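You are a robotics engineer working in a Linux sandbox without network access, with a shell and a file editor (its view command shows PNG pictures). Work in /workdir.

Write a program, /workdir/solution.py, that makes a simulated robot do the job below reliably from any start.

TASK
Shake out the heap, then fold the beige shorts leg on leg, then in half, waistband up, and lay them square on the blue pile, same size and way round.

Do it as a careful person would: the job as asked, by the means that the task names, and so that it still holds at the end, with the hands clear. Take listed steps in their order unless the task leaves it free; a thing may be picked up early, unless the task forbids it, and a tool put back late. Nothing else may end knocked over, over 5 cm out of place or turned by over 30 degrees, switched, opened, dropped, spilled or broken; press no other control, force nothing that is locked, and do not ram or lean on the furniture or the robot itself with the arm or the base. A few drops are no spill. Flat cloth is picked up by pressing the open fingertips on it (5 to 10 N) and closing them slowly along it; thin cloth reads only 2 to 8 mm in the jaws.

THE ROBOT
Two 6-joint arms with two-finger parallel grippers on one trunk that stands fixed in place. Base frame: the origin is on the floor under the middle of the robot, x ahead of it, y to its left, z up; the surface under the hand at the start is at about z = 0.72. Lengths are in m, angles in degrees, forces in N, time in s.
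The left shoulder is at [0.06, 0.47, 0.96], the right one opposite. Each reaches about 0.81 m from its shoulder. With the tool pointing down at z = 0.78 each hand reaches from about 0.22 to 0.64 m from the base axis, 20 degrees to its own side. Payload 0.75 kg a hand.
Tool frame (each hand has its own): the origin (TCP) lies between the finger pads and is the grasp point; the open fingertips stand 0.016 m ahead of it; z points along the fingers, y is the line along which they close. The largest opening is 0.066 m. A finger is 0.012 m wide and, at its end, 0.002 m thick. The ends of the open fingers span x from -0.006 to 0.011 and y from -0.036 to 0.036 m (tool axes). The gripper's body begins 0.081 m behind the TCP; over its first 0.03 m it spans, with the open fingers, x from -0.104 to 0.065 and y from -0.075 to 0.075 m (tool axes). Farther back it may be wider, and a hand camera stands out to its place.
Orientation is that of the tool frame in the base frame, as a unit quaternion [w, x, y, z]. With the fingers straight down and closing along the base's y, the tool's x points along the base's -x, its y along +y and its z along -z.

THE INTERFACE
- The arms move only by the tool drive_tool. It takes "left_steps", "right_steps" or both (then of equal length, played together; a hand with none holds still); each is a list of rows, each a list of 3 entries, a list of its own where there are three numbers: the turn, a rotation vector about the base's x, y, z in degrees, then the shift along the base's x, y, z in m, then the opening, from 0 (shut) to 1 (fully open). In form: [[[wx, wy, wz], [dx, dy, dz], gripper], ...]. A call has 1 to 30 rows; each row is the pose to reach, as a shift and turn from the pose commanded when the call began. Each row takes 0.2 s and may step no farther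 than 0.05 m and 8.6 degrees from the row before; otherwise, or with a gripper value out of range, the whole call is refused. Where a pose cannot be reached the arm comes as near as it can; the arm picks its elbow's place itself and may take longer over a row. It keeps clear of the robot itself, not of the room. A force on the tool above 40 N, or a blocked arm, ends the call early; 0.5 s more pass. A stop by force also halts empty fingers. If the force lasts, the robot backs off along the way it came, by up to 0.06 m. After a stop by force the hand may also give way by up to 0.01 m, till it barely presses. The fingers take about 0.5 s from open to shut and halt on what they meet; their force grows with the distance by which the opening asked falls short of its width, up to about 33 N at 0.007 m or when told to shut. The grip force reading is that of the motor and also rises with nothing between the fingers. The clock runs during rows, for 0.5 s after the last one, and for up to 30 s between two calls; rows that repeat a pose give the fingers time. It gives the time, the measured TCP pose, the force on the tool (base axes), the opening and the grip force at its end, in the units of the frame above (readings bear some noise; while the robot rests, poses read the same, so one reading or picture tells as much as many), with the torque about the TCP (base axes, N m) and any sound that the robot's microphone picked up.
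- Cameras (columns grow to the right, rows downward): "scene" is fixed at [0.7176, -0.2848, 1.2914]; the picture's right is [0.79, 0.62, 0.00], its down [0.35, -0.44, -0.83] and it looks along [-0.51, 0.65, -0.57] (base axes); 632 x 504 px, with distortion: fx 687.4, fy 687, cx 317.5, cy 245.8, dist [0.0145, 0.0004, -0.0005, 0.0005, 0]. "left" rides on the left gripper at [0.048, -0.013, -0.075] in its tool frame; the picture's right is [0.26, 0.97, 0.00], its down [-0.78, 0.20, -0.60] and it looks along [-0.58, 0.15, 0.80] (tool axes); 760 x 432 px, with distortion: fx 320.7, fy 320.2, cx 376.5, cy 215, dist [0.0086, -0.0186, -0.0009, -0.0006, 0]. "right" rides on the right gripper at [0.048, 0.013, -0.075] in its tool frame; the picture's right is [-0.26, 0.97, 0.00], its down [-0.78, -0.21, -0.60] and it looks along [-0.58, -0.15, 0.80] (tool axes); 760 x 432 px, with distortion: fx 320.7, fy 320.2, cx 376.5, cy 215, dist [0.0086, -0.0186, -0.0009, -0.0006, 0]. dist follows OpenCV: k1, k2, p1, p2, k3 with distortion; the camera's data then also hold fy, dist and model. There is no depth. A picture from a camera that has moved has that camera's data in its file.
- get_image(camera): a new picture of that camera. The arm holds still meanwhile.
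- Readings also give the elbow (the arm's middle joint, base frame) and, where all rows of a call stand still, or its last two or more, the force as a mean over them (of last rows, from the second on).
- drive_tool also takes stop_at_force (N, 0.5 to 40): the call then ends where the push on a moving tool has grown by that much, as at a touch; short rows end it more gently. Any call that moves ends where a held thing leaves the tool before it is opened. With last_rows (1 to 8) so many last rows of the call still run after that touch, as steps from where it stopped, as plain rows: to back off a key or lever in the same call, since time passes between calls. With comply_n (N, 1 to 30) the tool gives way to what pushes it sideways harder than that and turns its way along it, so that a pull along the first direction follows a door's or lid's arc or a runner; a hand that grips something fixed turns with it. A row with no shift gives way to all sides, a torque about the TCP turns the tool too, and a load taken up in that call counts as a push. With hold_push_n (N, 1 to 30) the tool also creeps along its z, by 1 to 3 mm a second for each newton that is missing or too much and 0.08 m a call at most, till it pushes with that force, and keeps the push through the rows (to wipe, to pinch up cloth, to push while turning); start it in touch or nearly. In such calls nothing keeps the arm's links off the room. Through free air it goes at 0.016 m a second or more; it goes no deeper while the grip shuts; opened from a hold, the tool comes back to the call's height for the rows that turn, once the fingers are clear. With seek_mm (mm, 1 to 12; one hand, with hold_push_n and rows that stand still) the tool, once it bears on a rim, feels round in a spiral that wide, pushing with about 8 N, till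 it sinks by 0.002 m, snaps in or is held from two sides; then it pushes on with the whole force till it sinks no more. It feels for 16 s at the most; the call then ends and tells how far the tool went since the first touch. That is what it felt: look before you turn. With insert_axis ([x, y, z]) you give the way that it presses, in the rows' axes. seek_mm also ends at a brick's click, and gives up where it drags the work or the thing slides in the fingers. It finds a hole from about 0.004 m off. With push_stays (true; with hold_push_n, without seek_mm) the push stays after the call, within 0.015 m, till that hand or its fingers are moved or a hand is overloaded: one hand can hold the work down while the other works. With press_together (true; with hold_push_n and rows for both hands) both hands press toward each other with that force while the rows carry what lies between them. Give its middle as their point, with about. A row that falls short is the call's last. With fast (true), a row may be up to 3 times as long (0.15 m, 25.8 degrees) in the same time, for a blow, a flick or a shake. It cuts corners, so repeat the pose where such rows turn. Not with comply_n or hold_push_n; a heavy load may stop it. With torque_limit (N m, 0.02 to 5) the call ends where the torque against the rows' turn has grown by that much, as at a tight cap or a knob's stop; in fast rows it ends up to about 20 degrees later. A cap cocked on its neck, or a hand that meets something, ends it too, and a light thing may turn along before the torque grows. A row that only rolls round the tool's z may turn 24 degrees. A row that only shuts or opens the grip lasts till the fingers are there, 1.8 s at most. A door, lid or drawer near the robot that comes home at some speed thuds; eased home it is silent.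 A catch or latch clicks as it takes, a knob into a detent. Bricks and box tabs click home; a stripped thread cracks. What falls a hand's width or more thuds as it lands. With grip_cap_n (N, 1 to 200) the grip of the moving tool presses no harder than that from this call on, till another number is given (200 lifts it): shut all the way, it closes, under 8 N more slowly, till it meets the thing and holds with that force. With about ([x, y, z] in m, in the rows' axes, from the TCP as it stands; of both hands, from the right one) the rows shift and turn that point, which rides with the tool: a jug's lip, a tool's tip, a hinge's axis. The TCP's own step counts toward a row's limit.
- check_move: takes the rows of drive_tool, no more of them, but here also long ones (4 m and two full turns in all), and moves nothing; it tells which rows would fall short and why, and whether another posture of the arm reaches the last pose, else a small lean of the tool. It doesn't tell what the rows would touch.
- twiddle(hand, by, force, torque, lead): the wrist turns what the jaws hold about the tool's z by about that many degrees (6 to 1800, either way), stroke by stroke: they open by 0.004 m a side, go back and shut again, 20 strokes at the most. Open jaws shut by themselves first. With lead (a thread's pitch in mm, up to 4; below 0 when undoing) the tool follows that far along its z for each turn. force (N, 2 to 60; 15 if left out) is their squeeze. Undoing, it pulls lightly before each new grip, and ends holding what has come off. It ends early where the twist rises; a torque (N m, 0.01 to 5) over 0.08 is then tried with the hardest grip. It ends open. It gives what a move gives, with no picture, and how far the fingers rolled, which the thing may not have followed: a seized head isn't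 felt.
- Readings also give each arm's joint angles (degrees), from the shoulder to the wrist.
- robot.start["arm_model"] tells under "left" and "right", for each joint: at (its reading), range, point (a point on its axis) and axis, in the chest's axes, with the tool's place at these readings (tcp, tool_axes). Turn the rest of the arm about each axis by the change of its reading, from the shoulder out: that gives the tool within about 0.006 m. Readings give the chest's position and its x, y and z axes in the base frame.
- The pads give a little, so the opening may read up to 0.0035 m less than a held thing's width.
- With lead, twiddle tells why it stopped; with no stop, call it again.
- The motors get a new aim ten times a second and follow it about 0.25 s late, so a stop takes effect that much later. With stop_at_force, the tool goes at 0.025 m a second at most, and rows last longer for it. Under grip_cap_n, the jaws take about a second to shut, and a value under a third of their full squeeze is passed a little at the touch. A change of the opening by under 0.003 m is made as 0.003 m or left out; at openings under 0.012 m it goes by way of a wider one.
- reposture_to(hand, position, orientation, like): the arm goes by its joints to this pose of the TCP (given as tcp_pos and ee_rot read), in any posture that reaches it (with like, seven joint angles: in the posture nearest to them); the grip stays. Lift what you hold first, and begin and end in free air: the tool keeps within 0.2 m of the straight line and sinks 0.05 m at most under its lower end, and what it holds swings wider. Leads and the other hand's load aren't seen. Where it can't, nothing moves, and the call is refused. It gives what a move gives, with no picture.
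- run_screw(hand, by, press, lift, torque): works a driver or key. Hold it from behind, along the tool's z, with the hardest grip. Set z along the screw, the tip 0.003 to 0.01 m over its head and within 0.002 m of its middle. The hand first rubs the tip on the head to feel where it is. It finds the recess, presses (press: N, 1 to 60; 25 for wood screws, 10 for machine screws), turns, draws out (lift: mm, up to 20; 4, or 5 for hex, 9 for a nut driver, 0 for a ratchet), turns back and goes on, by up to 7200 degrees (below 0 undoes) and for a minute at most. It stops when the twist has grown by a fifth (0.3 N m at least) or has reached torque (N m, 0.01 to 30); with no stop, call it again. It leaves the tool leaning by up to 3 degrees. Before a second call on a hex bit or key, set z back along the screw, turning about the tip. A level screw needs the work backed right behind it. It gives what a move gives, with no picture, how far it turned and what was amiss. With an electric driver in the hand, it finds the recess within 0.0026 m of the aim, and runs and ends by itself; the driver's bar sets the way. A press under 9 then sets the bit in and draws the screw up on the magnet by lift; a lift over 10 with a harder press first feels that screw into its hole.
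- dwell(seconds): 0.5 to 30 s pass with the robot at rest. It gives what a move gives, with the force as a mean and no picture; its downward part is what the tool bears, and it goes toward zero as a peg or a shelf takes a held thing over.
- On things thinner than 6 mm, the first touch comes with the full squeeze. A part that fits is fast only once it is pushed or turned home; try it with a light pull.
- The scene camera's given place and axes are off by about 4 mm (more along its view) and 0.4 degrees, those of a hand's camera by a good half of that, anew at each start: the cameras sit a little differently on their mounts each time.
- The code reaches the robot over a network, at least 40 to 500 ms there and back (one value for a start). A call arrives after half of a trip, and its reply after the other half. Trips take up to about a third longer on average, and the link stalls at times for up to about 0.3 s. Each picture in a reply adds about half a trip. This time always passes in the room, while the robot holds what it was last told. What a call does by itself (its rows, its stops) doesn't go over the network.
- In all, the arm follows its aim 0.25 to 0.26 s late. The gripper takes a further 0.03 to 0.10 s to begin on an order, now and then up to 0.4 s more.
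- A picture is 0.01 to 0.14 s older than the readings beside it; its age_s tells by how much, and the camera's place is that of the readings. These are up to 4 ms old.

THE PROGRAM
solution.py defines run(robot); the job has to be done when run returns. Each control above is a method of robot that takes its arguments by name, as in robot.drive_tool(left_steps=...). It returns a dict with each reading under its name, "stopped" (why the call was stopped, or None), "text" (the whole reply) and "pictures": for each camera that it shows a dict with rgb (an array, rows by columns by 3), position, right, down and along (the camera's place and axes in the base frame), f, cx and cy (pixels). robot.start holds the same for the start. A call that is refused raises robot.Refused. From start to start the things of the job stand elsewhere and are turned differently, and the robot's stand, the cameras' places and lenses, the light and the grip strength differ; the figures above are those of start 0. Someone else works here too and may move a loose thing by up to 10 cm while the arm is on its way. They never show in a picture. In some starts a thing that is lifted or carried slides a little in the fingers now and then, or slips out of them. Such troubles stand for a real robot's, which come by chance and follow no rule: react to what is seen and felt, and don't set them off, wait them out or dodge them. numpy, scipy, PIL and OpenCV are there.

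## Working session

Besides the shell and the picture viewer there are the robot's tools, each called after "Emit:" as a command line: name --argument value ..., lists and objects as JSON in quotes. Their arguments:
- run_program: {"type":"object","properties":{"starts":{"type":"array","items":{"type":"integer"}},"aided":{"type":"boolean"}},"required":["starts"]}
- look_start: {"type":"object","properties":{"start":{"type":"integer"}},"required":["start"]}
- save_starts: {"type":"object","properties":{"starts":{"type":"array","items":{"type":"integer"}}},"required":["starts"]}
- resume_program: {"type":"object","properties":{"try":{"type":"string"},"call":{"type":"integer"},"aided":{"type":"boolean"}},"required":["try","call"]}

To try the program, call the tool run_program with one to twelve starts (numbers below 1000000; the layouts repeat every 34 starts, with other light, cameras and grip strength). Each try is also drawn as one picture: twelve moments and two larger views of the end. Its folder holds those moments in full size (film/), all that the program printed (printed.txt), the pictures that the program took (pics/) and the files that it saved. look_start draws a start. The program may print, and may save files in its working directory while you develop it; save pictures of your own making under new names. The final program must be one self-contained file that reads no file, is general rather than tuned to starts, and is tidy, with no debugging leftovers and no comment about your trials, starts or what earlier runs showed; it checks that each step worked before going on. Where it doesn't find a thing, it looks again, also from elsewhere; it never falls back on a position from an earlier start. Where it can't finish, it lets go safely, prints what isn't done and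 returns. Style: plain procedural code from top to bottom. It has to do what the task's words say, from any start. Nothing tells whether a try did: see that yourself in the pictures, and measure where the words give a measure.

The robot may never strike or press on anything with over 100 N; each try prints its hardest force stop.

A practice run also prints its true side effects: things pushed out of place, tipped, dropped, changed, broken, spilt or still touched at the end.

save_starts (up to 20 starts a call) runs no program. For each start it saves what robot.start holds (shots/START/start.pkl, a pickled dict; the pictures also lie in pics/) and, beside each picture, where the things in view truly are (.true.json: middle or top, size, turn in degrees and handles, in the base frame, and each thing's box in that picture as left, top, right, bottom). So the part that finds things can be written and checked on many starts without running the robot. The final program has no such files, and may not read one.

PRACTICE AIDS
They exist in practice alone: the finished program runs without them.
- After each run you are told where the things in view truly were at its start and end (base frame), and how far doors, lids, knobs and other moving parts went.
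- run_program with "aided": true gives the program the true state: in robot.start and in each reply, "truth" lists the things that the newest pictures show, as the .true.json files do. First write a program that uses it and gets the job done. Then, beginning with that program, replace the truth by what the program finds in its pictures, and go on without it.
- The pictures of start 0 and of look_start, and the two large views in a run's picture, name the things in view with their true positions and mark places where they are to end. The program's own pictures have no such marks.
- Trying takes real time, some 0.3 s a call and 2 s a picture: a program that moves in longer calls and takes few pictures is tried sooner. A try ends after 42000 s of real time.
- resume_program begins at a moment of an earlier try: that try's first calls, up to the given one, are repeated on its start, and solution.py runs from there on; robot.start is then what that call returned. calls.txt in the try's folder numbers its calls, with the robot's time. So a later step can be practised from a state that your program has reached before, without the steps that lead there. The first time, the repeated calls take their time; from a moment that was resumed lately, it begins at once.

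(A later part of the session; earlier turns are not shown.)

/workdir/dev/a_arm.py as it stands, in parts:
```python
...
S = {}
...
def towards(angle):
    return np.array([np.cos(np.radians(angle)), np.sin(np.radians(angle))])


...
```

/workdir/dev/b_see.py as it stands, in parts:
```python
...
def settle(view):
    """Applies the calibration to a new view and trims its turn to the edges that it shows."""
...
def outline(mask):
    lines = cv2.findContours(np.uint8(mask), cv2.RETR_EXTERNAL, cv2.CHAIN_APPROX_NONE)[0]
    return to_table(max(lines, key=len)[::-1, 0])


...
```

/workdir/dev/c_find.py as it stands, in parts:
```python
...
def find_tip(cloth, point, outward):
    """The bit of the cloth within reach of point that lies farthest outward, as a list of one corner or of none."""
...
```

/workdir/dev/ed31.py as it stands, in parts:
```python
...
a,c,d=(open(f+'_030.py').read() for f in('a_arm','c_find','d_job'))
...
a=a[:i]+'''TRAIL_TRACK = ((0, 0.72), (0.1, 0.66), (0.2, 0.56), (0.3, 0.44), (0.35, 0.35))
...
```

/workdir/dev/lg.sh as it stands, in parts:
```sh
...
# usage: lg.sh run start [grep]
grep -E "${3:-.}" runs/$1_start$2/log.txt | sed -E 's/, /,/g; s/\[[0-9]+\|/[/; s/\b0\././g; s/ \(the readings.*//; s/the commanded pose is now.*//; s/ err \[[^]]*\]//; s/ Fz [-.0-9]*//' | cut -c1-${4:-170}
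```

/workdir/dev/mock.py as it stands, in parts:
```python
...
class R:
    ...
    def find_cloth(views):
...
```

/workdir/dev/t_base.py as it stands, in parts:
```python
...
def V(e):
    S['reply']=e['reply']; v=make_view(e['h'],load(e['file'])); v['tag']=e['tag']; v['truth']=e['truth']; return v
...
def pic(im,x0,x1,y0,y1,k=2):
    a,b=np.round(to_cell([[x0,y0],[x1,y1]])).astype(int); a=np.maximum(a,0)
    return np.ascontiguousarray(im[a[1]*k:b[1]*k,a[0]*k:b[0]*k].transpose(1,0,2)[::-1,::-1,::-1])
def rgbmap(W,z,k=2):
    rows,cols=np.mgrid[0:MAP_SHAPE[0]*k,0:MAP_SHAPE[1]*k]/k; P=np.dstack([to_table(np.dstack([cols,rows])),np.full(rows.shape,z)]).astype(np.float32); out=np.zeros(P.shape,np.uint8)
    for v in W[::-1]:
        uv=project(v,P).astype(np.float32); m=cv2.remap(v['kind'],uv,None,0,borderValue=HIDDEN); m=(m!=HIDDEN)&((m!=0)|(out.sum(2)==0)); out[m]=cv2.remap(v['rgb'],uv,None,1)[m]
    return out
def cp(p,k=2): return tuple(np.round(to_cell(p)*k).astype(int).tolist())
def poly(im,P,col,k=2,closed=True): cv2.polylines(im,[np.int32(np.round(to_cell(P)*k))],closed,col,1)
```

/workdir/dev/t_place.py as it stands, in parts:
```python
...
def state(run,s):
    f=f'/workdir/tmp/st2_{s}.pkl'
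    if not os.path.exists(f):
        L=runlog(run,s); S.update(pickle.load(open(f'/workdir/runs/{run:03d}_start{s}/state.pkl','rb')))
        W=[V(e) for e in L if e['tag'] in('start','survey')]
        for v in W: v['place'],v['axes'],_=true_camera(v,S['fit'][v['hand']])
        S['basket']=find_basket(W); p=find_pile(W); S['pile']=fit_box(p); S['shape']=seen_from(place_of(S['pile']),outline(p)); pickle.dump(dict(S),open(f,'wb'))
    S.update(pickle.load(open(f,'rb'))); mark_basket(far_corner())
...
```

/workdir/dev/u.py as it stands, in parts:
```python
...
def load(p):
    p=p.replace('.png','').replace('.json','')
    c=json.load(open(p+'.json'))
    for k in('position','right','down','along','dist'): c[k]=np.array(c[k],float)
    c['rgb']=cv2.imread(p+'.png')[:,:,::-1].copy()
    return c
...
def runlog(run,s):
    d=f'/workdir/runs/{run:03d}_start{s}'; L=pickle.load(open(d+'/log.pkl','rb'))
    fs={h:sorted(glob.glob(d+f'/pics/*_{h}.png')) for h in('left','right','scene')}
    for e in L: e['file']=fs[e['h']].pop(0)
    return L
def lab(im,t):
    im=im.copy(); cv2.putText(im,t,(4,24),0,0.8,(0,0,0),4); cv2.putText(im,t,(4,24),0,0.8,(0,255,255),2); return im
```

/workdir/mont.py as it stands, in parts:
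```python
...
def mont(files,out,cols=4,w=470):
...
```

```bash
cd /workdir; for s in 277 274 289 278 293 299 303 304 298 272 290 302; do echo "== $s L$((s%34)) $(grep -o "STAGE': ." runs/031_start$s/log.txt)"; grep -E '\] (PASS|RESULT|HELD|flat|no tool|STOPPED|REFUSED)' runs/031_start$s/log.txt | sed -E 's/^\[[0-9]+\|([0-9]+)\.[0-9]\] PASS/#\1 P/; s/^\[[0-9]+\|([0-9]+)\.[0-9]\] //; s/flat \[[^]]*\] \[[^]]*\]/flat/; s/HELD hang (.*) z .*/\1/; s/HELD hems (.*) z .* WW/<\1>/; s/STOPPED.*(left the tool|limit).*/!\1/; s/RESULT //; s/no tool.*/notool/' | cut -c1-70 | tr '\n' ';' | sed 's/#/\n/g'; echo; done
```

```text
== 277 L5 STAGE': 0

27 P 0;l W3:12 w2.9;r ? w4.8;False;
100 P 1;l W3:9 w2.5;r ? w5.5;False;
173 P 2;l ? w3.6;False;
219 P 3;!left the tool;l W3:11 w3.8;False;
266 P 4;l W3:12 w3.8;False;
310 P 5;l ? w4.2;r ? w2.3;<l ? w3.6 r ? w1.9> 0.261;flat 0.38 0.57;False;
401 P 6;l W3:8 w4.2;r ? w2.3;False;
473 P 7;r P:53 w3.8;notool;notool;notool;False;
528 P 8;l ? w4.0;r H0:31 w2.5;
== 274 L2 STAGE': 2

27 P 0;l W3:15 w2.8;False;
71 P 1;!left the tool;l H1:23 w2.7;False;
121 P 2;l H0:4 w3.3;False;
168 P 3;l ? w3.4;False;
216 P 4;l ? w6.1;notool;notool;notool;False;
263 P 5;r W2:86 w4.2;notool;notool;notool;False;
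312 P 6;r ? w3.4;l W2:43 w6.1;False;
389 P 7;r ? w4.5;False;
437 P 8;l H0:58 w4.4;r W2:76 w4.3;False;
515 P 9;l ? w4.5;False;
562 P 10;l W2:52 w5.6;
== 289 L17 STAGE': 0

24 P 0;l W3:5 w3.3;False;
72 P 1;r W2:11 w5.1;notool;notool;notool;False;
119 P 2;r W3:18 w2.1;l H1:16 w3.6;<l H1:18 w3.6 r H0:14 w2.1> 0.355;flat 0.364 0.709;flat 0.388 0.971;True;
236 P 3;l W2:9 w3.6;notool;notool;notool;False;
284 P 4;l ? w4.8;False;!limit;
334 P 5;!left the tool;False;
358 P 6;l W3:45 w4.2;False;
411 P 7;l ? w3.6;r H1:35 w4.8;<l H0:9 w2.4 r H1:37 w4.5> 0.355;flat 0.378 0.638;flat 0.378 0.966;True;
531 P 8;l W2:20 w4.2;notool;notool;notool;False;
576 P 9;l ? w4.2;
== 278 L6 STAGE': 0

27 P 0;l W3:23 w2.7;notool;notool;notool;False;
73 P 1;r W2:2 w2.0;l H0:13 w2.3;!limit;<l H0:13 w2.3 r W2:13 w3.1> 0.376;flat 0.383 0.389;False;
168 P 2;l H0:7 w2.0;r H1:10 w2.3;<l H0:14 w3.5 r H1:11 w2.3> 0.366;flat 0.372 0.7;flat 0.389 0.923;True;
283 P 3;l W2:18 w4.7;notool;notool;notool;False;
333 P 4;l ? w3.5;r ? w4.3;False;
412 P 5;!left the tool;l H1:39+W3:44 w5.1;False;
467 P 6;l H1:19 w2.7;r H0:7 w3.5;<l P:5 w3.1 r H0:8 w3.5> 0.137;flat 0.372 0.439;False;
558 P 7;!left the tool;
== 293 L21 STAGE': 2

28 P 0;l W3:24 w3.2;r ? w2.2;False;
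102 P 1;l ? w3.2;False;
151 P 2;l H1:67 w3.8;r ? w4.0;notool;notool;notool;False;
229 P 3;l H0:18 w3.6;r H1:88 w3.6;False;
310 P 4;l H0:19 w2.8;r ? w2.6;<l H0:4 w2.6 r ? w2.0> 0.365;flat 0.38 0.511;False;
404 P 5;l ? w3.2;notool;notool;notool;False;
450 P 6;l H0:14 w3.0;r H1:11 w3.6;<l H0:10 w1.8 r H1:12 w3.4> 0.35;flat 0.345 0.631;flat 0.385 0.938;True;
== 299 L27 STAGE': 1

28 P 0;l W3:39 w2.7;False;
76 P 1;r W2:59 w2.0;l H0:89 w3.1;!left the tool;<l ? w2.6 r P:65 w2.7> 0.174;flat 0.38 0.463;False;
175 P 2;!left the tool;l ? w3.7;!left the tool;r H1:76 w2.6;False;
286 P 3;l ? w2.7;False;
336 P 4;l W3:14 w1.7;r ? w2.9;<l W3:5 w4.1 r ? w2.7> 0.339;flat 0.343 0.501;False;
429 P 5;r ? w2.7;notool;l W2:10 w2.6;<l W2:9 w2.2 r H0:71 w3.1> 0.353;flat 0.371 0.558;False;
522 P 6;!left the tool;l W3:20 w3.7;r ? w4.4;False;
604 P 7;
== 303 L31 STAGE': 1

28 P 0;l W3:11 w2.9;notool;notool;notool;False;
76 P 1;l W3:17 w4.1;r H1:14 w2.6;False;
155 P 2;!left the tool;!left the tool;r ? w4.6;l H0:5 w2.6;<l H0:7 w2.0 r H1:16 w2.6> 0.358;flat 0.358 0.741;flat 0.384 0.962;True;
322 P 3;l ? w5.2;False;
370 P 4;l ? w3.8;notool;notool;notool;False;
419 P 5;r H1:9 w3.5;l H0:2 w2.6;<l H0:3 w2.6 r W2:22 w3.5> 0.365;flat 0.444 0.527;False;
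510 P 6;l H0:11 w3.5;False;
558 P 7;r W3:21 w3.8;
== 304 L32 STAGE': 0

29 P 0;l W3:36 w2.9;r ? w3.8;False;
107 P 1;!left the tool;l ? w4.5;notool;notool;notool;False;
158 P 2;l P:37 w2.2;r ? w2.6;False;
233 P 3;l W3:81 w3.8;r H1:74 w5.8;False;
309 P 4;l H0:29 w6.1;!limit;r H1:12 w3.2;False;
387 P 5;l ? w3.8;False;
436 P 6;r W2:41 w3.8;notool;notool;notool;False;
486 P 7;l W2:41 w5.1;notool;notool;notool;False;
537 P 8;l H1:74 w4.2;False;
586 P 9;
== 298 L26 STAGE': 1

29 P 0;l W3:18 w3.0;r ? w4.4;False;
108 P 1;l W3:14 w2.8;r ? w4.4;False;
185 P 2;l H1:73 w5.7;notool;notool;notool;False;
235 P 3;r P:53+W2:55 w6.9;False;
283 P 4;l W2:46+P:62 w8.3;False;
332 P 5;l ? w2.5;False;
382 P 6;l ? w3.2;notool;notool;notool;False;
431 P 7;l H1:20 w3.9;notool;notool;notool;False;
480 P 8;!left the tool;l ? w5.7;False;
530 P 9;l ? w4.4;False;
580 P 10;
== 272 L0 STAGE': 1

26 P 0;l W3:23 w3.1;r ? w3.7;False;
101 P 1;l H1:60 w1.9;r ? w4.7;False;
182 P 2;l H1:89 w4.7;r ? w3.7;False;
260 P 3;l ? w3.7;False;
307 P 4;l W3:82 w3.7;notool;notool;notool;False;
362 P 5;l W3:79 w5.9;False;
411 P 6;!left the tool;r ? w3.7;l ? w2.5;<l ? w2.5 r P:25 w5.9> 0.131;flat 0.305 0.456;False;
501 P 7;l H1:6 w3.4;r H0:48 w2.5;<l H1:11 w1.9 r H0:56 w2.2> 0.316;flat 0.357 0.739;
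== 290 L18 STAGE': 1

26 P 0;l W3:31 w2.9;notool;False;
74 P 1;!left the tool;l ? w2.4;False;!limit;
126 P 2;l H1:25 w2.6;r H0:61 w9.0;<l ? w4.2 r H0:61 w8.1> 0.369;flat 0.38 0.553;False;
219 P 3;l W2:18 w3.5;notool;notool;notool;False;
265 P 4;l H0:3 w2.6;r W2:5 w3.7;False;
342 P 5;r ? w2.6;False;
391 P 6;l H0:8 w2.9;r H1:39 w9.2;<l H0:10 w2.4 r H1:39 w9.2> 0.36;flat 0.368 0.704;flat 0.383 0.964;True;
549 P 7;l H1:17+H0:28 w3.5;
== 302 L30 STAGE': 0

33 P 0;l W3:25 w3.2;r ? w3.4;False;
124 P 1;l ? w4.6;!limit;r W3:11 w2.3;False;
216 P 2;l H1:17 w2.5;r H0:88 w4.4;False;
305 P 3;!left the tool;l ? w5.0;r ? w4.4;False;
401 P 4;l ? w4.0;False;
457 P 5;l ? w3.2;False;
514 P 6;l ? w2.7;r P:11 w2.9;False;
601 P 7;
```

```bash
cd /workdir/dev; cat > t_trail.py <<'EOF'
from t_base import *
ims=[]; run=int(sys.argv[1]); N=int(sys.argv[3])
for s in map(int,sys.argv[2].split(',')):
    d='/workdir/runs/%03d_start%d'%(run,s); L=runlog(run,s); st=pickle.load(open(d+'/state.pkl','rb')); S.update(st); n=0
    for j,e in enumerate(L):
        if e['tag']=='trail' and L[j-1]['tag']=='hang' and n<N:
            n+=1
            W=[settle(V(e))]; im=rgbmap(W,.728); t=e['truth']['beige shorts']
            for p,col in zip(t['own_corners']+[t['neck']],[(0,0,255),(0,0,255),(255,0,0),(255,0,0),(255,0,255)]):
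                if p[2]<.8: cv2.circle(im,cp(p),7,col,2)
            cloth,bare=find_cloth(W); turn=-30 if e['h']=='left' else 30
            if cloth is not None:
                poly(im,outline(cloth),(255,255,0))
                for c in find_tip(cloth,np.array([.31,0]),-towards(turn)): cv2.circle(im,cp(c['point']),3,(255,255,255),-1)
            ims.append(lab(pic(im,.14,.74,-.3,.3),'%d %.0f %s'%(s,e['t'],e['h'][0])))
    ims+=[ims[-1]*0]*(N-n)
mont(ims,'/workdir/tmp/a.png',N,1950//N)
EOF
python3 t_trail.py 31 277,289,278,293,298,272 7
```

```text
(no output)
```

View /workdir/tmp/a.png

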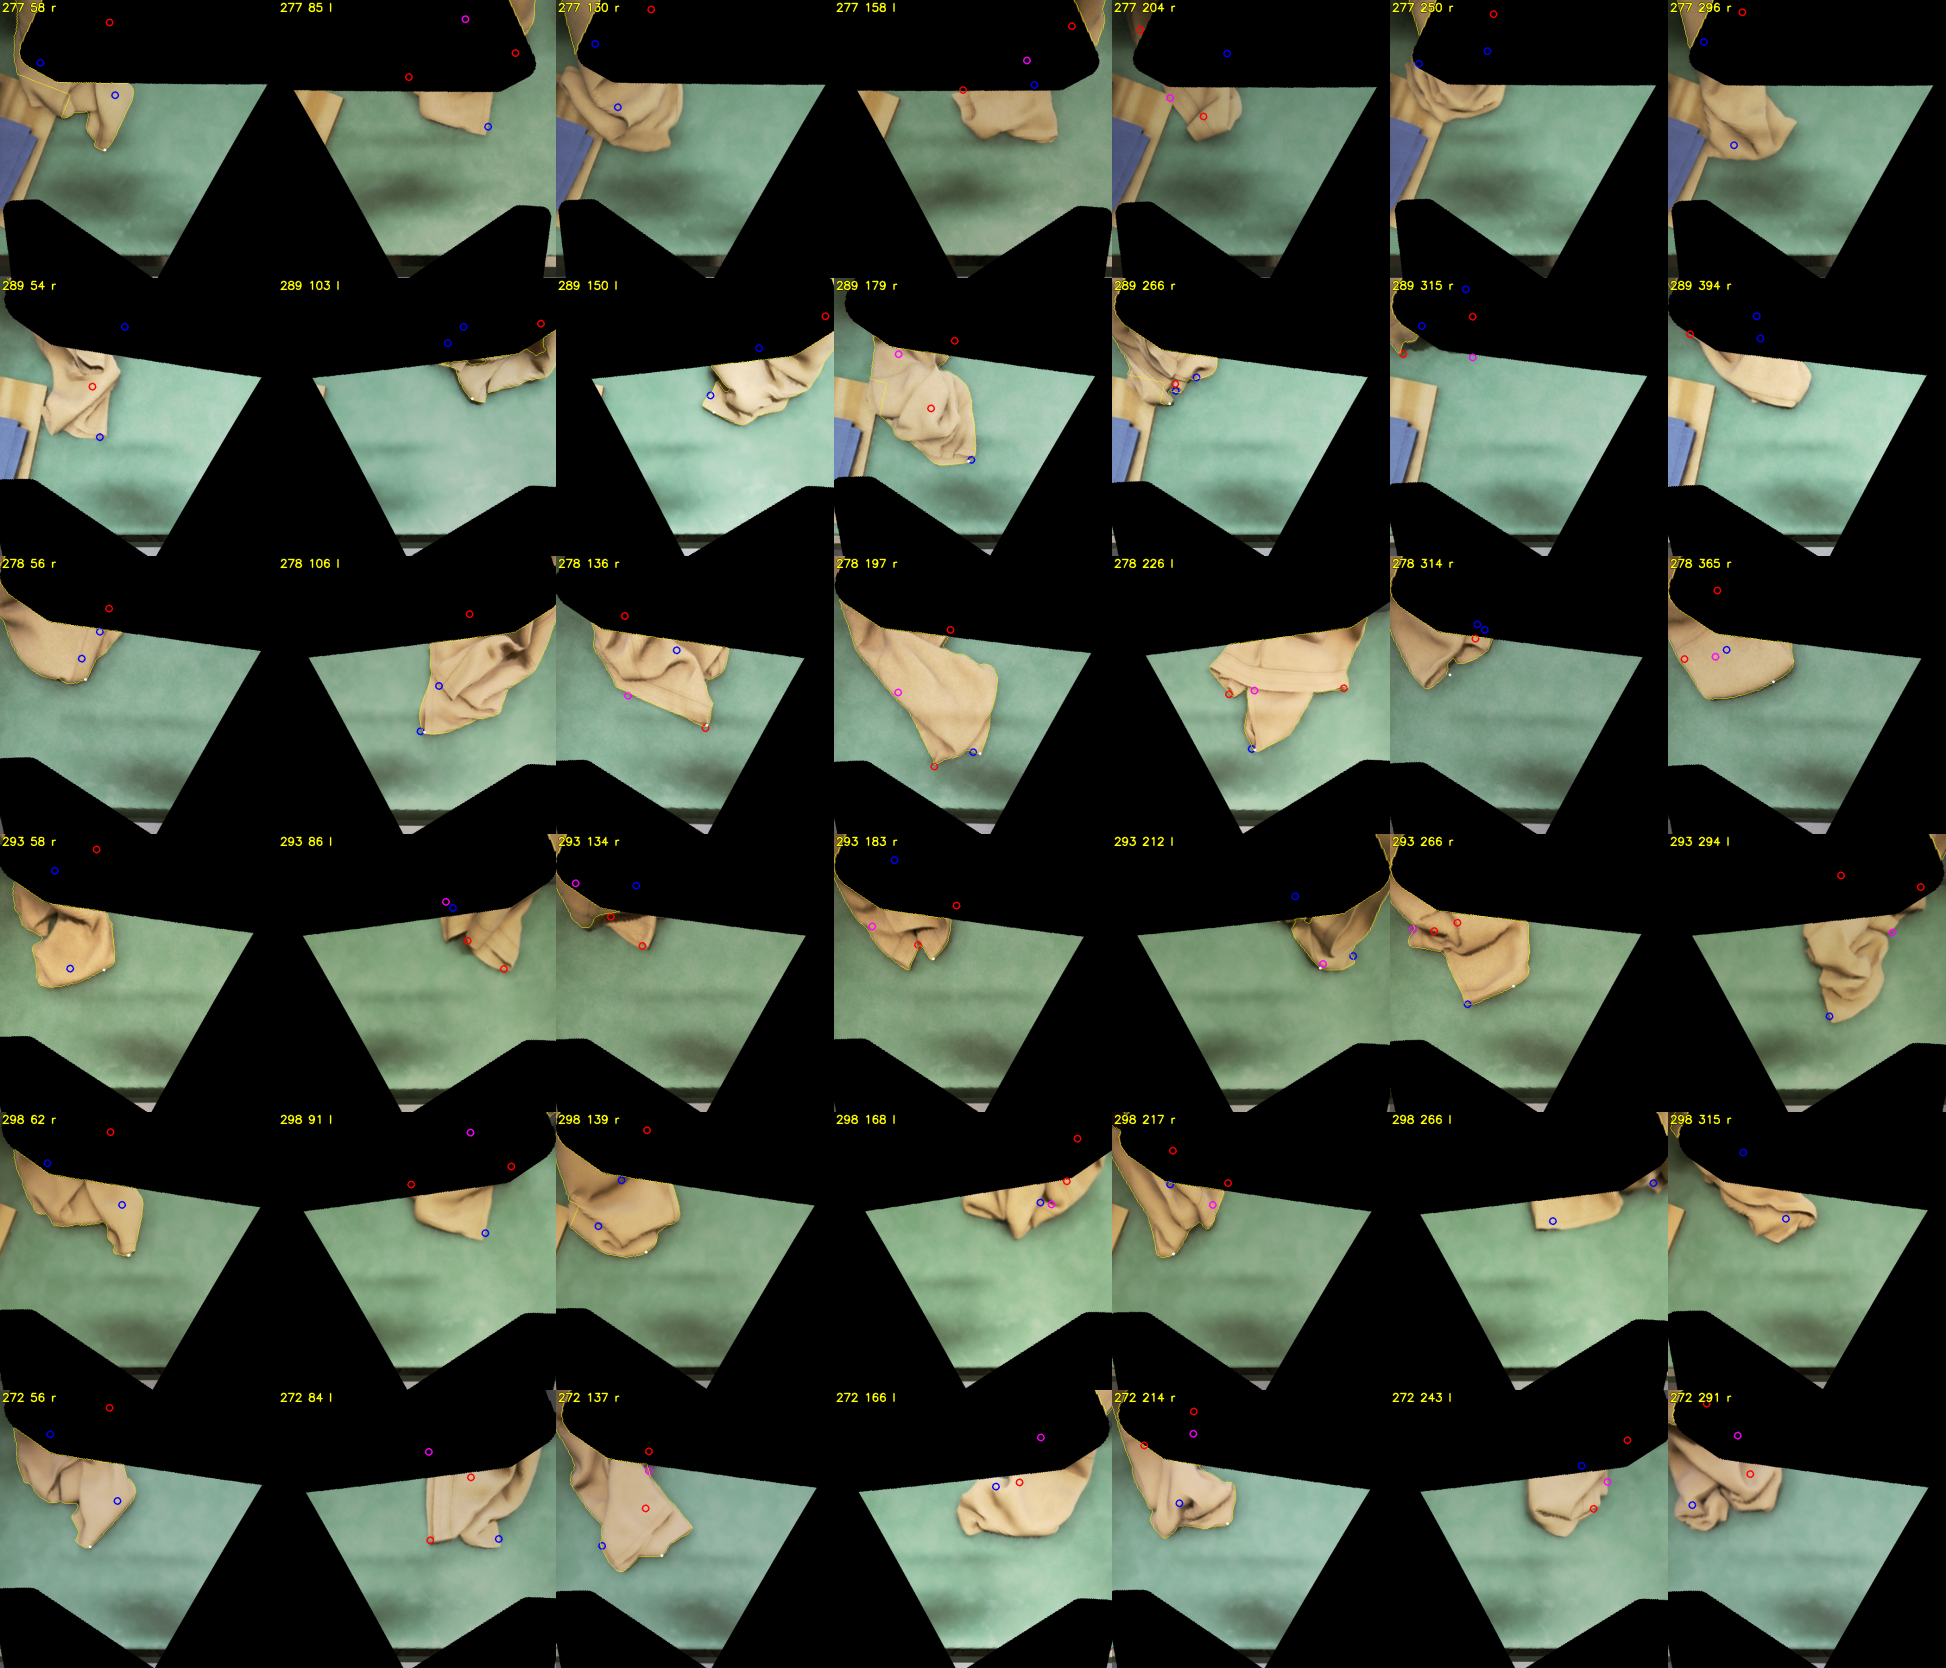

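```bash
cd /workdir/dev; ls; wc -l a_arm_030.py b_see_030.py c_find_030.py d_job_030.py devlib.py; cat build.sh
```

```text
a_arm.py
a_arm_018.py
a_arm_019.py
a_arm_020.py
a_arm_021.py
a_arm_022.py
a_arm_023.py
a_arm_025.py
a_arm_026.py
a_arm_027.py
a_arm_028.py
a_arm_029.py
a_arm_030.py
a_arm_old.py
b_see.py
b_see_025.py
b_see_026.py
b_see_027.py
b_see_028.py
b_see_029.py
b_see_030.py
brief.py
build.sh
c_find.py
c_find_019.py
c_find_020.py
c_find_021.py
c_find_022.py
c_find_023.py
c_find_025.py
c_find_026.py
c_find_027.py
c_find_028.py
c_find_029.py
c_find_030.py
cal.py
chain.py
d_job.py
d_job_012.py
d_job_014.py
d_job_017.py
d_job_018.py
d_job_019.py
d_job_020.py
d_job_021.py
d_job_022.py
d_job_023.py
d_job_024.py
d_job_025.py
d_job_026.py
d_job_027.py
d_job_028.py
d_job_029.py
d_job_030.py
devlib.py
e1.py
e10.py
e11.py
e12.py
e13.py
e14.py
e15.py
e16.py
e17.py
e18.py
e19.py
e2.py
e20.py
e21.py
e22.py
e23.py
e24.py
e25.py
e26.py
e27.py
e3.py
e4.py
e5.py
e6.py
e7.py
e8.py
e9.py
ed27.py
ed28.py
ed29.py
ed30.py
ed31.py
edit.py
fitk.py
ids.py
lay.py
lg.sh
lib0.py
lib1.py
lib2.py
mock.py
mock_v.py
show.py
t_arm.py
t_b.py
t_b2.py
t_b3.py
t_base.py
t_bask.py
t_bl.py
t_blue.py
t_cal.py
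t_col.py
t_col2.py
t_col3.py
t_col4.py
t_corner.py
t_cw.py
t_dbl.py
t_dbl2.py
t_dbl3.py
t_fan.py
t_fan2.py
t_fan4.py
t_fb.py
t_fit.py
t_fl.py
t_fp.py
t_gap.py
t_gap2.py
t_half.py
t_heap.py
t_heapc.py
t_hem.py
t_hov.py
t_hov2.py
t_ins.py
t_lb.py
t_lb2.py
t_lb3.py
t_legs.py
t_len.py
t_mis.py
t_moved.py
t_n.py
t_one.py
t_pair.py
t_place.py
t_prior.py
t_probe.py
t_rb.py
t_rel.py
t_sc.py
t_seam.py
t_seam2.py
t_seam3.py
t_sec.py
t_shape.py
t_size.py
t_skid.py
t_slip.py
t_sym.py
t_tfit.py
t_thick.py
t_thin.py
t_top.py
t_tow.py
t_trail.py
t_w.py
t_watch.py
t_wb.py
t_wb2.py
t_wdata.py
t_wfit.py
t_x.py
t_y.py
t_y2.py
t_yaw.py
t_z.py
u.py
widths.py
  259 a_arm_030.py
  276 b_see_030.py
  194 c_find_030.py
  802 d_job_030.py
   40 devlib.py
 1571 total
#!/bin/bash
cd /workdir; cat dev/a_arm.py dev/b_see.py dev/c_find.py dev/d_job.py dev/devlib.py dev/$1.py > solution.py; python3 -m py_compile solution.py
```

```bash
cd /workdir/dev; cat a_arm_030.py
```

```text
import re

import cv2
import numpy as np
from scipy.optimize import least_squares
from scipy.spatial.transform import Rotation as Rot

HANDS = ('left', 'right')
SIDE = {'left': 1, 'right': -1}
OTHER = {'left': 'right', 'right': 'left'}
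SHOULDER = {h: np.array([0.06, 0.47 * SIDE[h], 0.96]) for h in HANDS}
UPPER_ARM, FOREARM, HAND, ELBOW_OFFSET = 0.3059, 0.30, 0.20, 11.3
TIP_DEPTH, GRIP_DEPTH, HALF_OPENING = 0.016, 0.012, 0.033
GRIPPER = [(x, side * y, z) for side in (1, -1) for x, y, z in
           ((0, 0.01, 0.015), (0, 0.04, -0.03), (0, 0.08, -0.07), (-0.105, 0.04, -0.07), (0.075, 0.04, -0.07))]
DOWN = Rot.from_quat([0, 1, 0, 0])
TABLE = 0.72
BOARD_THICKNESS, PILE_HEIGHT, BASKET_HEIGHT = 0.008, 0.04, 0.09
UP, BACK = np.array([0.0, 0.0, 1.0]), np.array([-0.9, 0.0])
CELL, MAP_ORIGIN, MAP_SHAPE = 0.002, np.array([0.08, -0.7]), (880, 480)
GREEN, TAN, BLUE, GREY_BLUE, HIDDEN = 1, 2, 3, 4, 5
OPEN_FINGERS = (((0, 135), (280, 113), (280, 150), (135, 432), (0, 432)),
                ((473, 195), (488, 167), (700, 275), (760, 290), (760, 432), (524, 432)))
SHUT_FINGERS = (((700, 432), (696, 305), (540, 246), (481, 212), (380, 146), (253, 190), (177, 172), (115, 250), (105, 432)),)
SURVEY_POSES = ((0.35, 0.4, 1.12, 15, -80), (0.32, 0.22, 1.15, 5, 0), (0.35, 0.42, 1.12, 15, 80),
                (0.42, 0.48, 1.15, 30, 165), (0.42, 0.15, 1.13, 38, 165))
SWING, STAND, NEAREST, FARTHEST = 40, 0.155, 0.255, 0.695
PUSH, SQUEEZE, WALL_GRIP = 9, 14, 20
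BITE, SWEEP, MARGIN, HEM = 0.04, 0.025, 0.019, 0.035
ONE_CORNER, WHOLE_BAND, BOTH_HEMS, BOTH_LEGS, BULKY = 0.0042, 0.0036, 0.003, 0.0046, 0.01
INSET, SKID, SLACK, WIDEST_GAP = 0.018, 0.005, 0.02, 0.036
WAIST_SPAN, LIFT = 0.365, 0.045
RISE, LEG, SLANT, ROLL, LEVER = 0.278, 0.2, 0.017, 0.008, 0.19
HEAVIEST, DRIFT, JERK, SPRING_BACK = np.array([-0.028, 0]), -9, -4, np.array([0.007, 0.012, 2])
DOUBLED = np.array([(-0.275, 0.004), (-0.1, -0.003), (0.08, 0), (0.197, 0.012), (0.215, 0.275), (0.08, 0.277), (0, 0.268),
                    (-0.12, 0.242), (-0.26, 0.196)])
HANDIEST = np.array([0.575, 0.105, 103])
PULLS = ((0.19, 0.132), (0.17, 0.165), (0.16, 0.2), (0.16, 0.24))
LEG_TRACK = ((-0.355, 0.34, 0.06), (-0.35, 0.29, 0.025), (-0.235, 0.195, 0.075), (-0.14, 0.085, 0.075), (-0.07, 0.05, 0.04),
             (0, 0.028, 0.04))
HALF_TRACK = ((0.335, 0.325, 0.06), (0.325, 0.275, 0.025), (0.275, 0.215, 0.045), (0.18, 0.116, 0.05), (0.14, 0.075, 0.06),
              (0.07, 0.05, 0.04), (0, 0.028, 0.04))
CORNER_TRACK = ((0.12, 0.61), (0.33, 0.43), (0.3, 0.23), (0.14, 0.07), (0.03, 0.02))
FAN_TRACK = (((-0.033, 0.295), 1.37, 1.5, 0.1), ((-0.043, 0.32), 1.26, 1, 0.08), ((0.06, 0.04), 1.09, 0, 0.07),
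             ((0.1, -0.072), 1.02, 0, 0.06), ((0.2, -0.077), 0.95, 0, 0.05), ((0.275, -0.07), 0.875, 0, 0.04))
PEELING = (((0.285, 0.03), (-0.01, -0.075), 0.4), ((0.25, 0.16), (0.02, -0.11), 0.43), ((0.16, 0.26), (0.02, -0.11), 0.43))
NEAT, UNTIDY, CRUMPLED, PATIENCE = 0.025, 0.034, 0.06, 900

S = {}


# ---------------------------------------------------------------- geometry

def wrap(angle):
    return (angle + 180) % 360 - 180


def heading(v):
    return np.degrees(np.arctan2(v[1], v[0]))


def towards(angle):
    return np.array([np.cos(np.radians(angle)), np.sin(np.radians(angle))])


def unit(v):
    return np.asarray(v, float) / (np.linalg.norm(v, axis=-1, keepdims=True) + 1e-12)


def at(xy, z):
    return np.array([xy[0], xy[1], z], float)


def within(place, points):
    """Points given along and to the left of a place (x, y, heading), in the base frame."""
    return place[:2] + np.asarray(points) @ np.array([towards(place[2]), towards(place[2] + 90)])


def seen_from(place, points):
    """Points of the base frame, along and to the left of a place."""
    return (np.asarray(points) - place[:2]) @ np.array([towards(place[2]), towards(place[2] + 90)]).T


def turn_z(angle):
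    return Rot.from_euler('z', angle, degrees=True)


def orient(yaw, lean=0, lean_to=0):
    """Tool pointing down, its -x along yaw, then tipped so that it points towards lean_to."""
    return Rot.from_rotvec(np.radians(lean) * at(towards(lean_to - 90), 0)) * turn_z(yaw) * DOWN


def azimuth(h, p):
    return heading(np.asarray(p)[:2] - SHOULDER[h][:2])


def distance(h, p):
    return np.linalg.norm(np.asarray(p)[:2] - SHOULDER[h][:2])


def radial(h, p, lean=0, twist=0):
    """Tool leaning outward in the plane of the arm."""
    return orient(azimuth(h, p) + twist, lean, azimuth(h, p))


def forward(h, q):
    """Tool position and rotation matrix from pan, lift, elbow, roll, pitch and twist."""
    upper, fore, wrist = Rot.from_euler('ZYZ', [[q[0], q[1] + ELBOW_OFFSET, 0], [q[0], q[1] + q[2], 0], q[3:]],
                                        degrees=True).as_matrix()
    tool = fore @ wrist
    return SHOULDER[h] + upper[:, 2] * UPPER_ARM + fore[:, 2] * FOREARM + tool[:, 2] * HAND, tool


def inverse(h, p, tool):
    """The joint angles of a pose, and the wrist's place as seen from the shoulder."""
    wrist = np.asarray(p) - HAND * tool.apply(UP) - SHOULDER[h]
    d = np.clip(np.linalg.norm(wrist), 0.1, 0.6)
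    bend = 180 - np.degrees(np.arccos((UPPER_ARM ** 2 + FOREARM ** 2 - d * d) / (2 * UPPER_ARM * FOREARM)))
    lift = np.degrees(np.arctan2(np.hypot(*wrist[:2]), wrist[2])
                      - np.arccos((UPPER_ARM ** 2 + d * d - FOREARM ** 2) / (2 * UPPER_ARM * d)))
    fore = Rot.from_euler('ZY', [heading(wrist), lift + bend], degrees=True)
    roll, pitch, twist = (fore.inv() * tool).as_euler('ZYZ', degrees=True)
    if abs(roll) > 100:
        roll, pitch, twist = wrap(roll + 180), -pitch, wrap(twist + 180)
    return np.array([heading(wrist), lift - ELBOW_OFFSET, bend + ELBOW_OFFSET, roll, pitch, twist]), wrist


def reachable(h, p, tool, spare=0.0):
    """Whether the arm takes this pose with some room left in every joint."""
    q, wrist = inverse(h, p, tool)
    _, lift, _, roll, pitch, twist = q - S['fit'][h][6:]
    out = np.hypot(*wrist[:2]) + spare
    return (0.13 < np.hypot(out, wrist[2]) < 0.592 and out > 0.08 and lift < 68
            and abs(roll) < 85 and 12 < pitch < 120 and abs(twist) < 168)


def reach_pose(h, tip, yaw, least_lean=0, swing=0):
    """Pose with the fingertips at tip and the least lean; tip gives way, upward or inward, if no lean reaches it."""
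    tip = np.array(tip, float)
    twist = np.clip(yaw - azimuth(h, tip), -160, 160)
    if tip[0] < NEAREST and tip[2] < 0.85 and least_lean == 0:
        tool = orient(azimuth(h, tip) + twist, min(45, (NEAREST - tip[0]) / 0.0013), 180)
        return tip - GRIP_DEPTH * tool.apply(UP), tool
    for _ in range(70):
        most_lean = max(least_lean, int(np.interp(tip[2], (0.755, 0.85), (48, 90))))
        for lean in [*range(least_lean, most_lean + 1, 3), *range(least_lean - 3, -1, -3)]:
            tool = orient(azimuth(h, tip) + twist, lean, azimuth(h, tip) + swing)
            p = tip - GRIP_DEPTH * tool.apply(UP)
            if reachable(h, p, tool, 0.012):
                return p, tool
        outward = towards(azimuth(h, tip)) * np.sign(distance(h, tip) - 0.4)
        tip += 0.008 * (UP if tip[2] < 0.8 and distance(h, tip) > 0.4 else at(-outward, 0))
    return p, tool


def with_errors(h, p, tool, sign):
    """A pose as read turned into the true one (sign 1), or the other way round (sign -1)."""
    q = inverse(h, p, tool)[0]
    before, after = forward(h, q), forward(h, q + sign * S['fit'][h][6:])
    return [p + after[0] - before[0], Rot.from_matrix(after[1] @ before[1].T) * tool]


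# ---------------------------------------------------------------- moving

def reading(h):
    w, x, y, z = S['reply'][h + '_ee_rot']
    return [np.array(S['reply'][h + '_tcp_pos']), Rot.from_quat([x, y, z, w])]


def measured(h):
    return with_errors(h, *reading(h), 1)


def fingertip(h):
    p, tool = measured(h)
    return p + GRIP_DEPTH * tool.apply(UP)


def between(h, a, b, s, by_joints):
    """Pose part way from a to b, either by the joints or straight with the tool turning along with the arm."""
    grip = a[2] + (b[2] - a[2]) * s
    if by_joints:
        ends = [inverse(h, *e[:2])[0] for e in (a, b)]
        p, axes = forward(h, ends[0] + (ends[1] - ends[0]) * s)
        return [p, Rot.from_matrix(axes), grip]
    ends = [(turn_z(-azimuth(h, e[0])) * e[1] * DOWN.inv()).as_euler('YXZ') for e in (a, b)]
    p = a[0] + (b[0] - a[0]) * s
    return [p, turn_z(azimuth(h, p)) * Rot.from_euler('YXZ', ends[0] + (ends[1] - ends[0]) * s) * DOWN, grip]


def row_sizes(paths):
    return np.array([(np.linalg.norm(a[0] - b[0]), np.degrees((a[1] * b[1].inv()).magnitude()))
                     for rows in paths for a, b in zip(rows, rows[1:])])


def way(p=None, tool=None, grip=None, step=0.048, rows=1, by_joints=False):
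    """A waypoint; what is left out stays as it is. step is the longest row, rows their least number."""
    return {'pose': [None if p is None else np.array(p, float), tool, grip], 'step': step, 'rows': rows,
            'by_joints': by_joints}


def plan(ways):
    """The poses to send for these waypoints, row by row, and the row at which each waypoint is reached."""
    path, arrivals = {h: [S['sent'][h][:2] + S[h][2:]] for h in ways}, []
    for points in zip(*ways.values()):
        goal, least = {}, 1
        for h, w in zip(ways, points):
            w['pose'] = pose = [old if new is None else new for old, new in zip(S[h], w['pose'])]
            least = max(least, w['rows'], int(np.ceil(np.linalg.norm(pose[0] - S[h][0]) / w['step'] - 1e-6)))
            S[h], goal[h] = list(pose), with_errors(h, *pose[:2], -1) + pose[2:]
        for count in range(least, least + 60):
            shares = np.arange(count + 1) / count
            if not arrivals and any(w['by_joints'] for w in points):
                shares = np.r_[0, np.linspace(0.35 / count, 1, count + 1)]
            part = {h: [between(h, path[h][-1], goal[h], s, w['by_joints'] or count > least + 20) for s in shares]
                    for h, w in zip(ways, points)}
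            if (row_sizes(part.values()) < [0.14, 24]).all():
                break
        for h in ways:
            path[h] += part[h][1:]
        arrivals.append(len(path[h]) - 1)
    return path, arrivals


def has_arrived(h, pose):
    p, tool = reading(h)
    return np.linalg.norm(p - pose[0]) < 0.022 and (tool * pose[1].inv()).magnitude() < np.radians(8)


def move(ways, hold=0, tries=3, **options):
    """Drives each hand through its waypoints, all in step; after a stop it goes on more slowly. False if it fell short."""
    path, arrivals = plan(ways)
    path = {h: rows + rows[-1:] * hold for h, rows in path.items()}
    fast = {'fast': True} if (row_sizes(path.values()) > [0.0498, 8.5]).any() else {}
    for first in range(0, arrivals[-1] + hold, 30):
        steps = {h + '_steps': [[np.degrees((r[1] * rows[first][1].inv()).as_rotvec()).round(4).tolist(),
                                 (r[0] - rows[first][0]).round(6).tolist(), float(np.clip(r[2], 0, 1))]
                                for r in rows[first + 1:first + 31]] for h, rows in path.items()}
        try:
            reply = S['reply'] = S['robot'].drive_tool(**steps, **fast, **options)
        except S['robot'].Refused:
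            import traceback; note('REFUSED', traceback.format_exc()[-200:])  # DEV
            for h, rows in path.items():
                S[h], S['sent'][h] = measured(h) + rows[first][2:], rows[first]
            return False
        short = ' '.join(str(reply[key]) for key in reply if 'reach' in key)
        if reply['stopped'] or short and not all(has_arrived(h, rows[:first + 31][-1]) for h, rows in path.items()):
            note('STOPPED', reply['stopped'], short, arrivals)  # DEV
            row = first + int((re.findall(r'row (\d+)', reply['stopped'] or short) + [1])[0])
            for h in ways:
                S[h], S['sent'][h] = measured(h) + path[h][row][2:], reading(h)
            done = int(np.searchsorted(arrivals[:-1], row)) + bool(short)
            if tries == 1 or done == len(arrivals):
                return False
            rest = {h: [dict(w, step=min(w['step'], 0.04)) for w in points[done:]] for h, points in ways.items()}
            return move(rest, hold, tries - 1, **options)
    S['sent'].update({h: rows[-1] for h, rows in path.items()})
    return True
```

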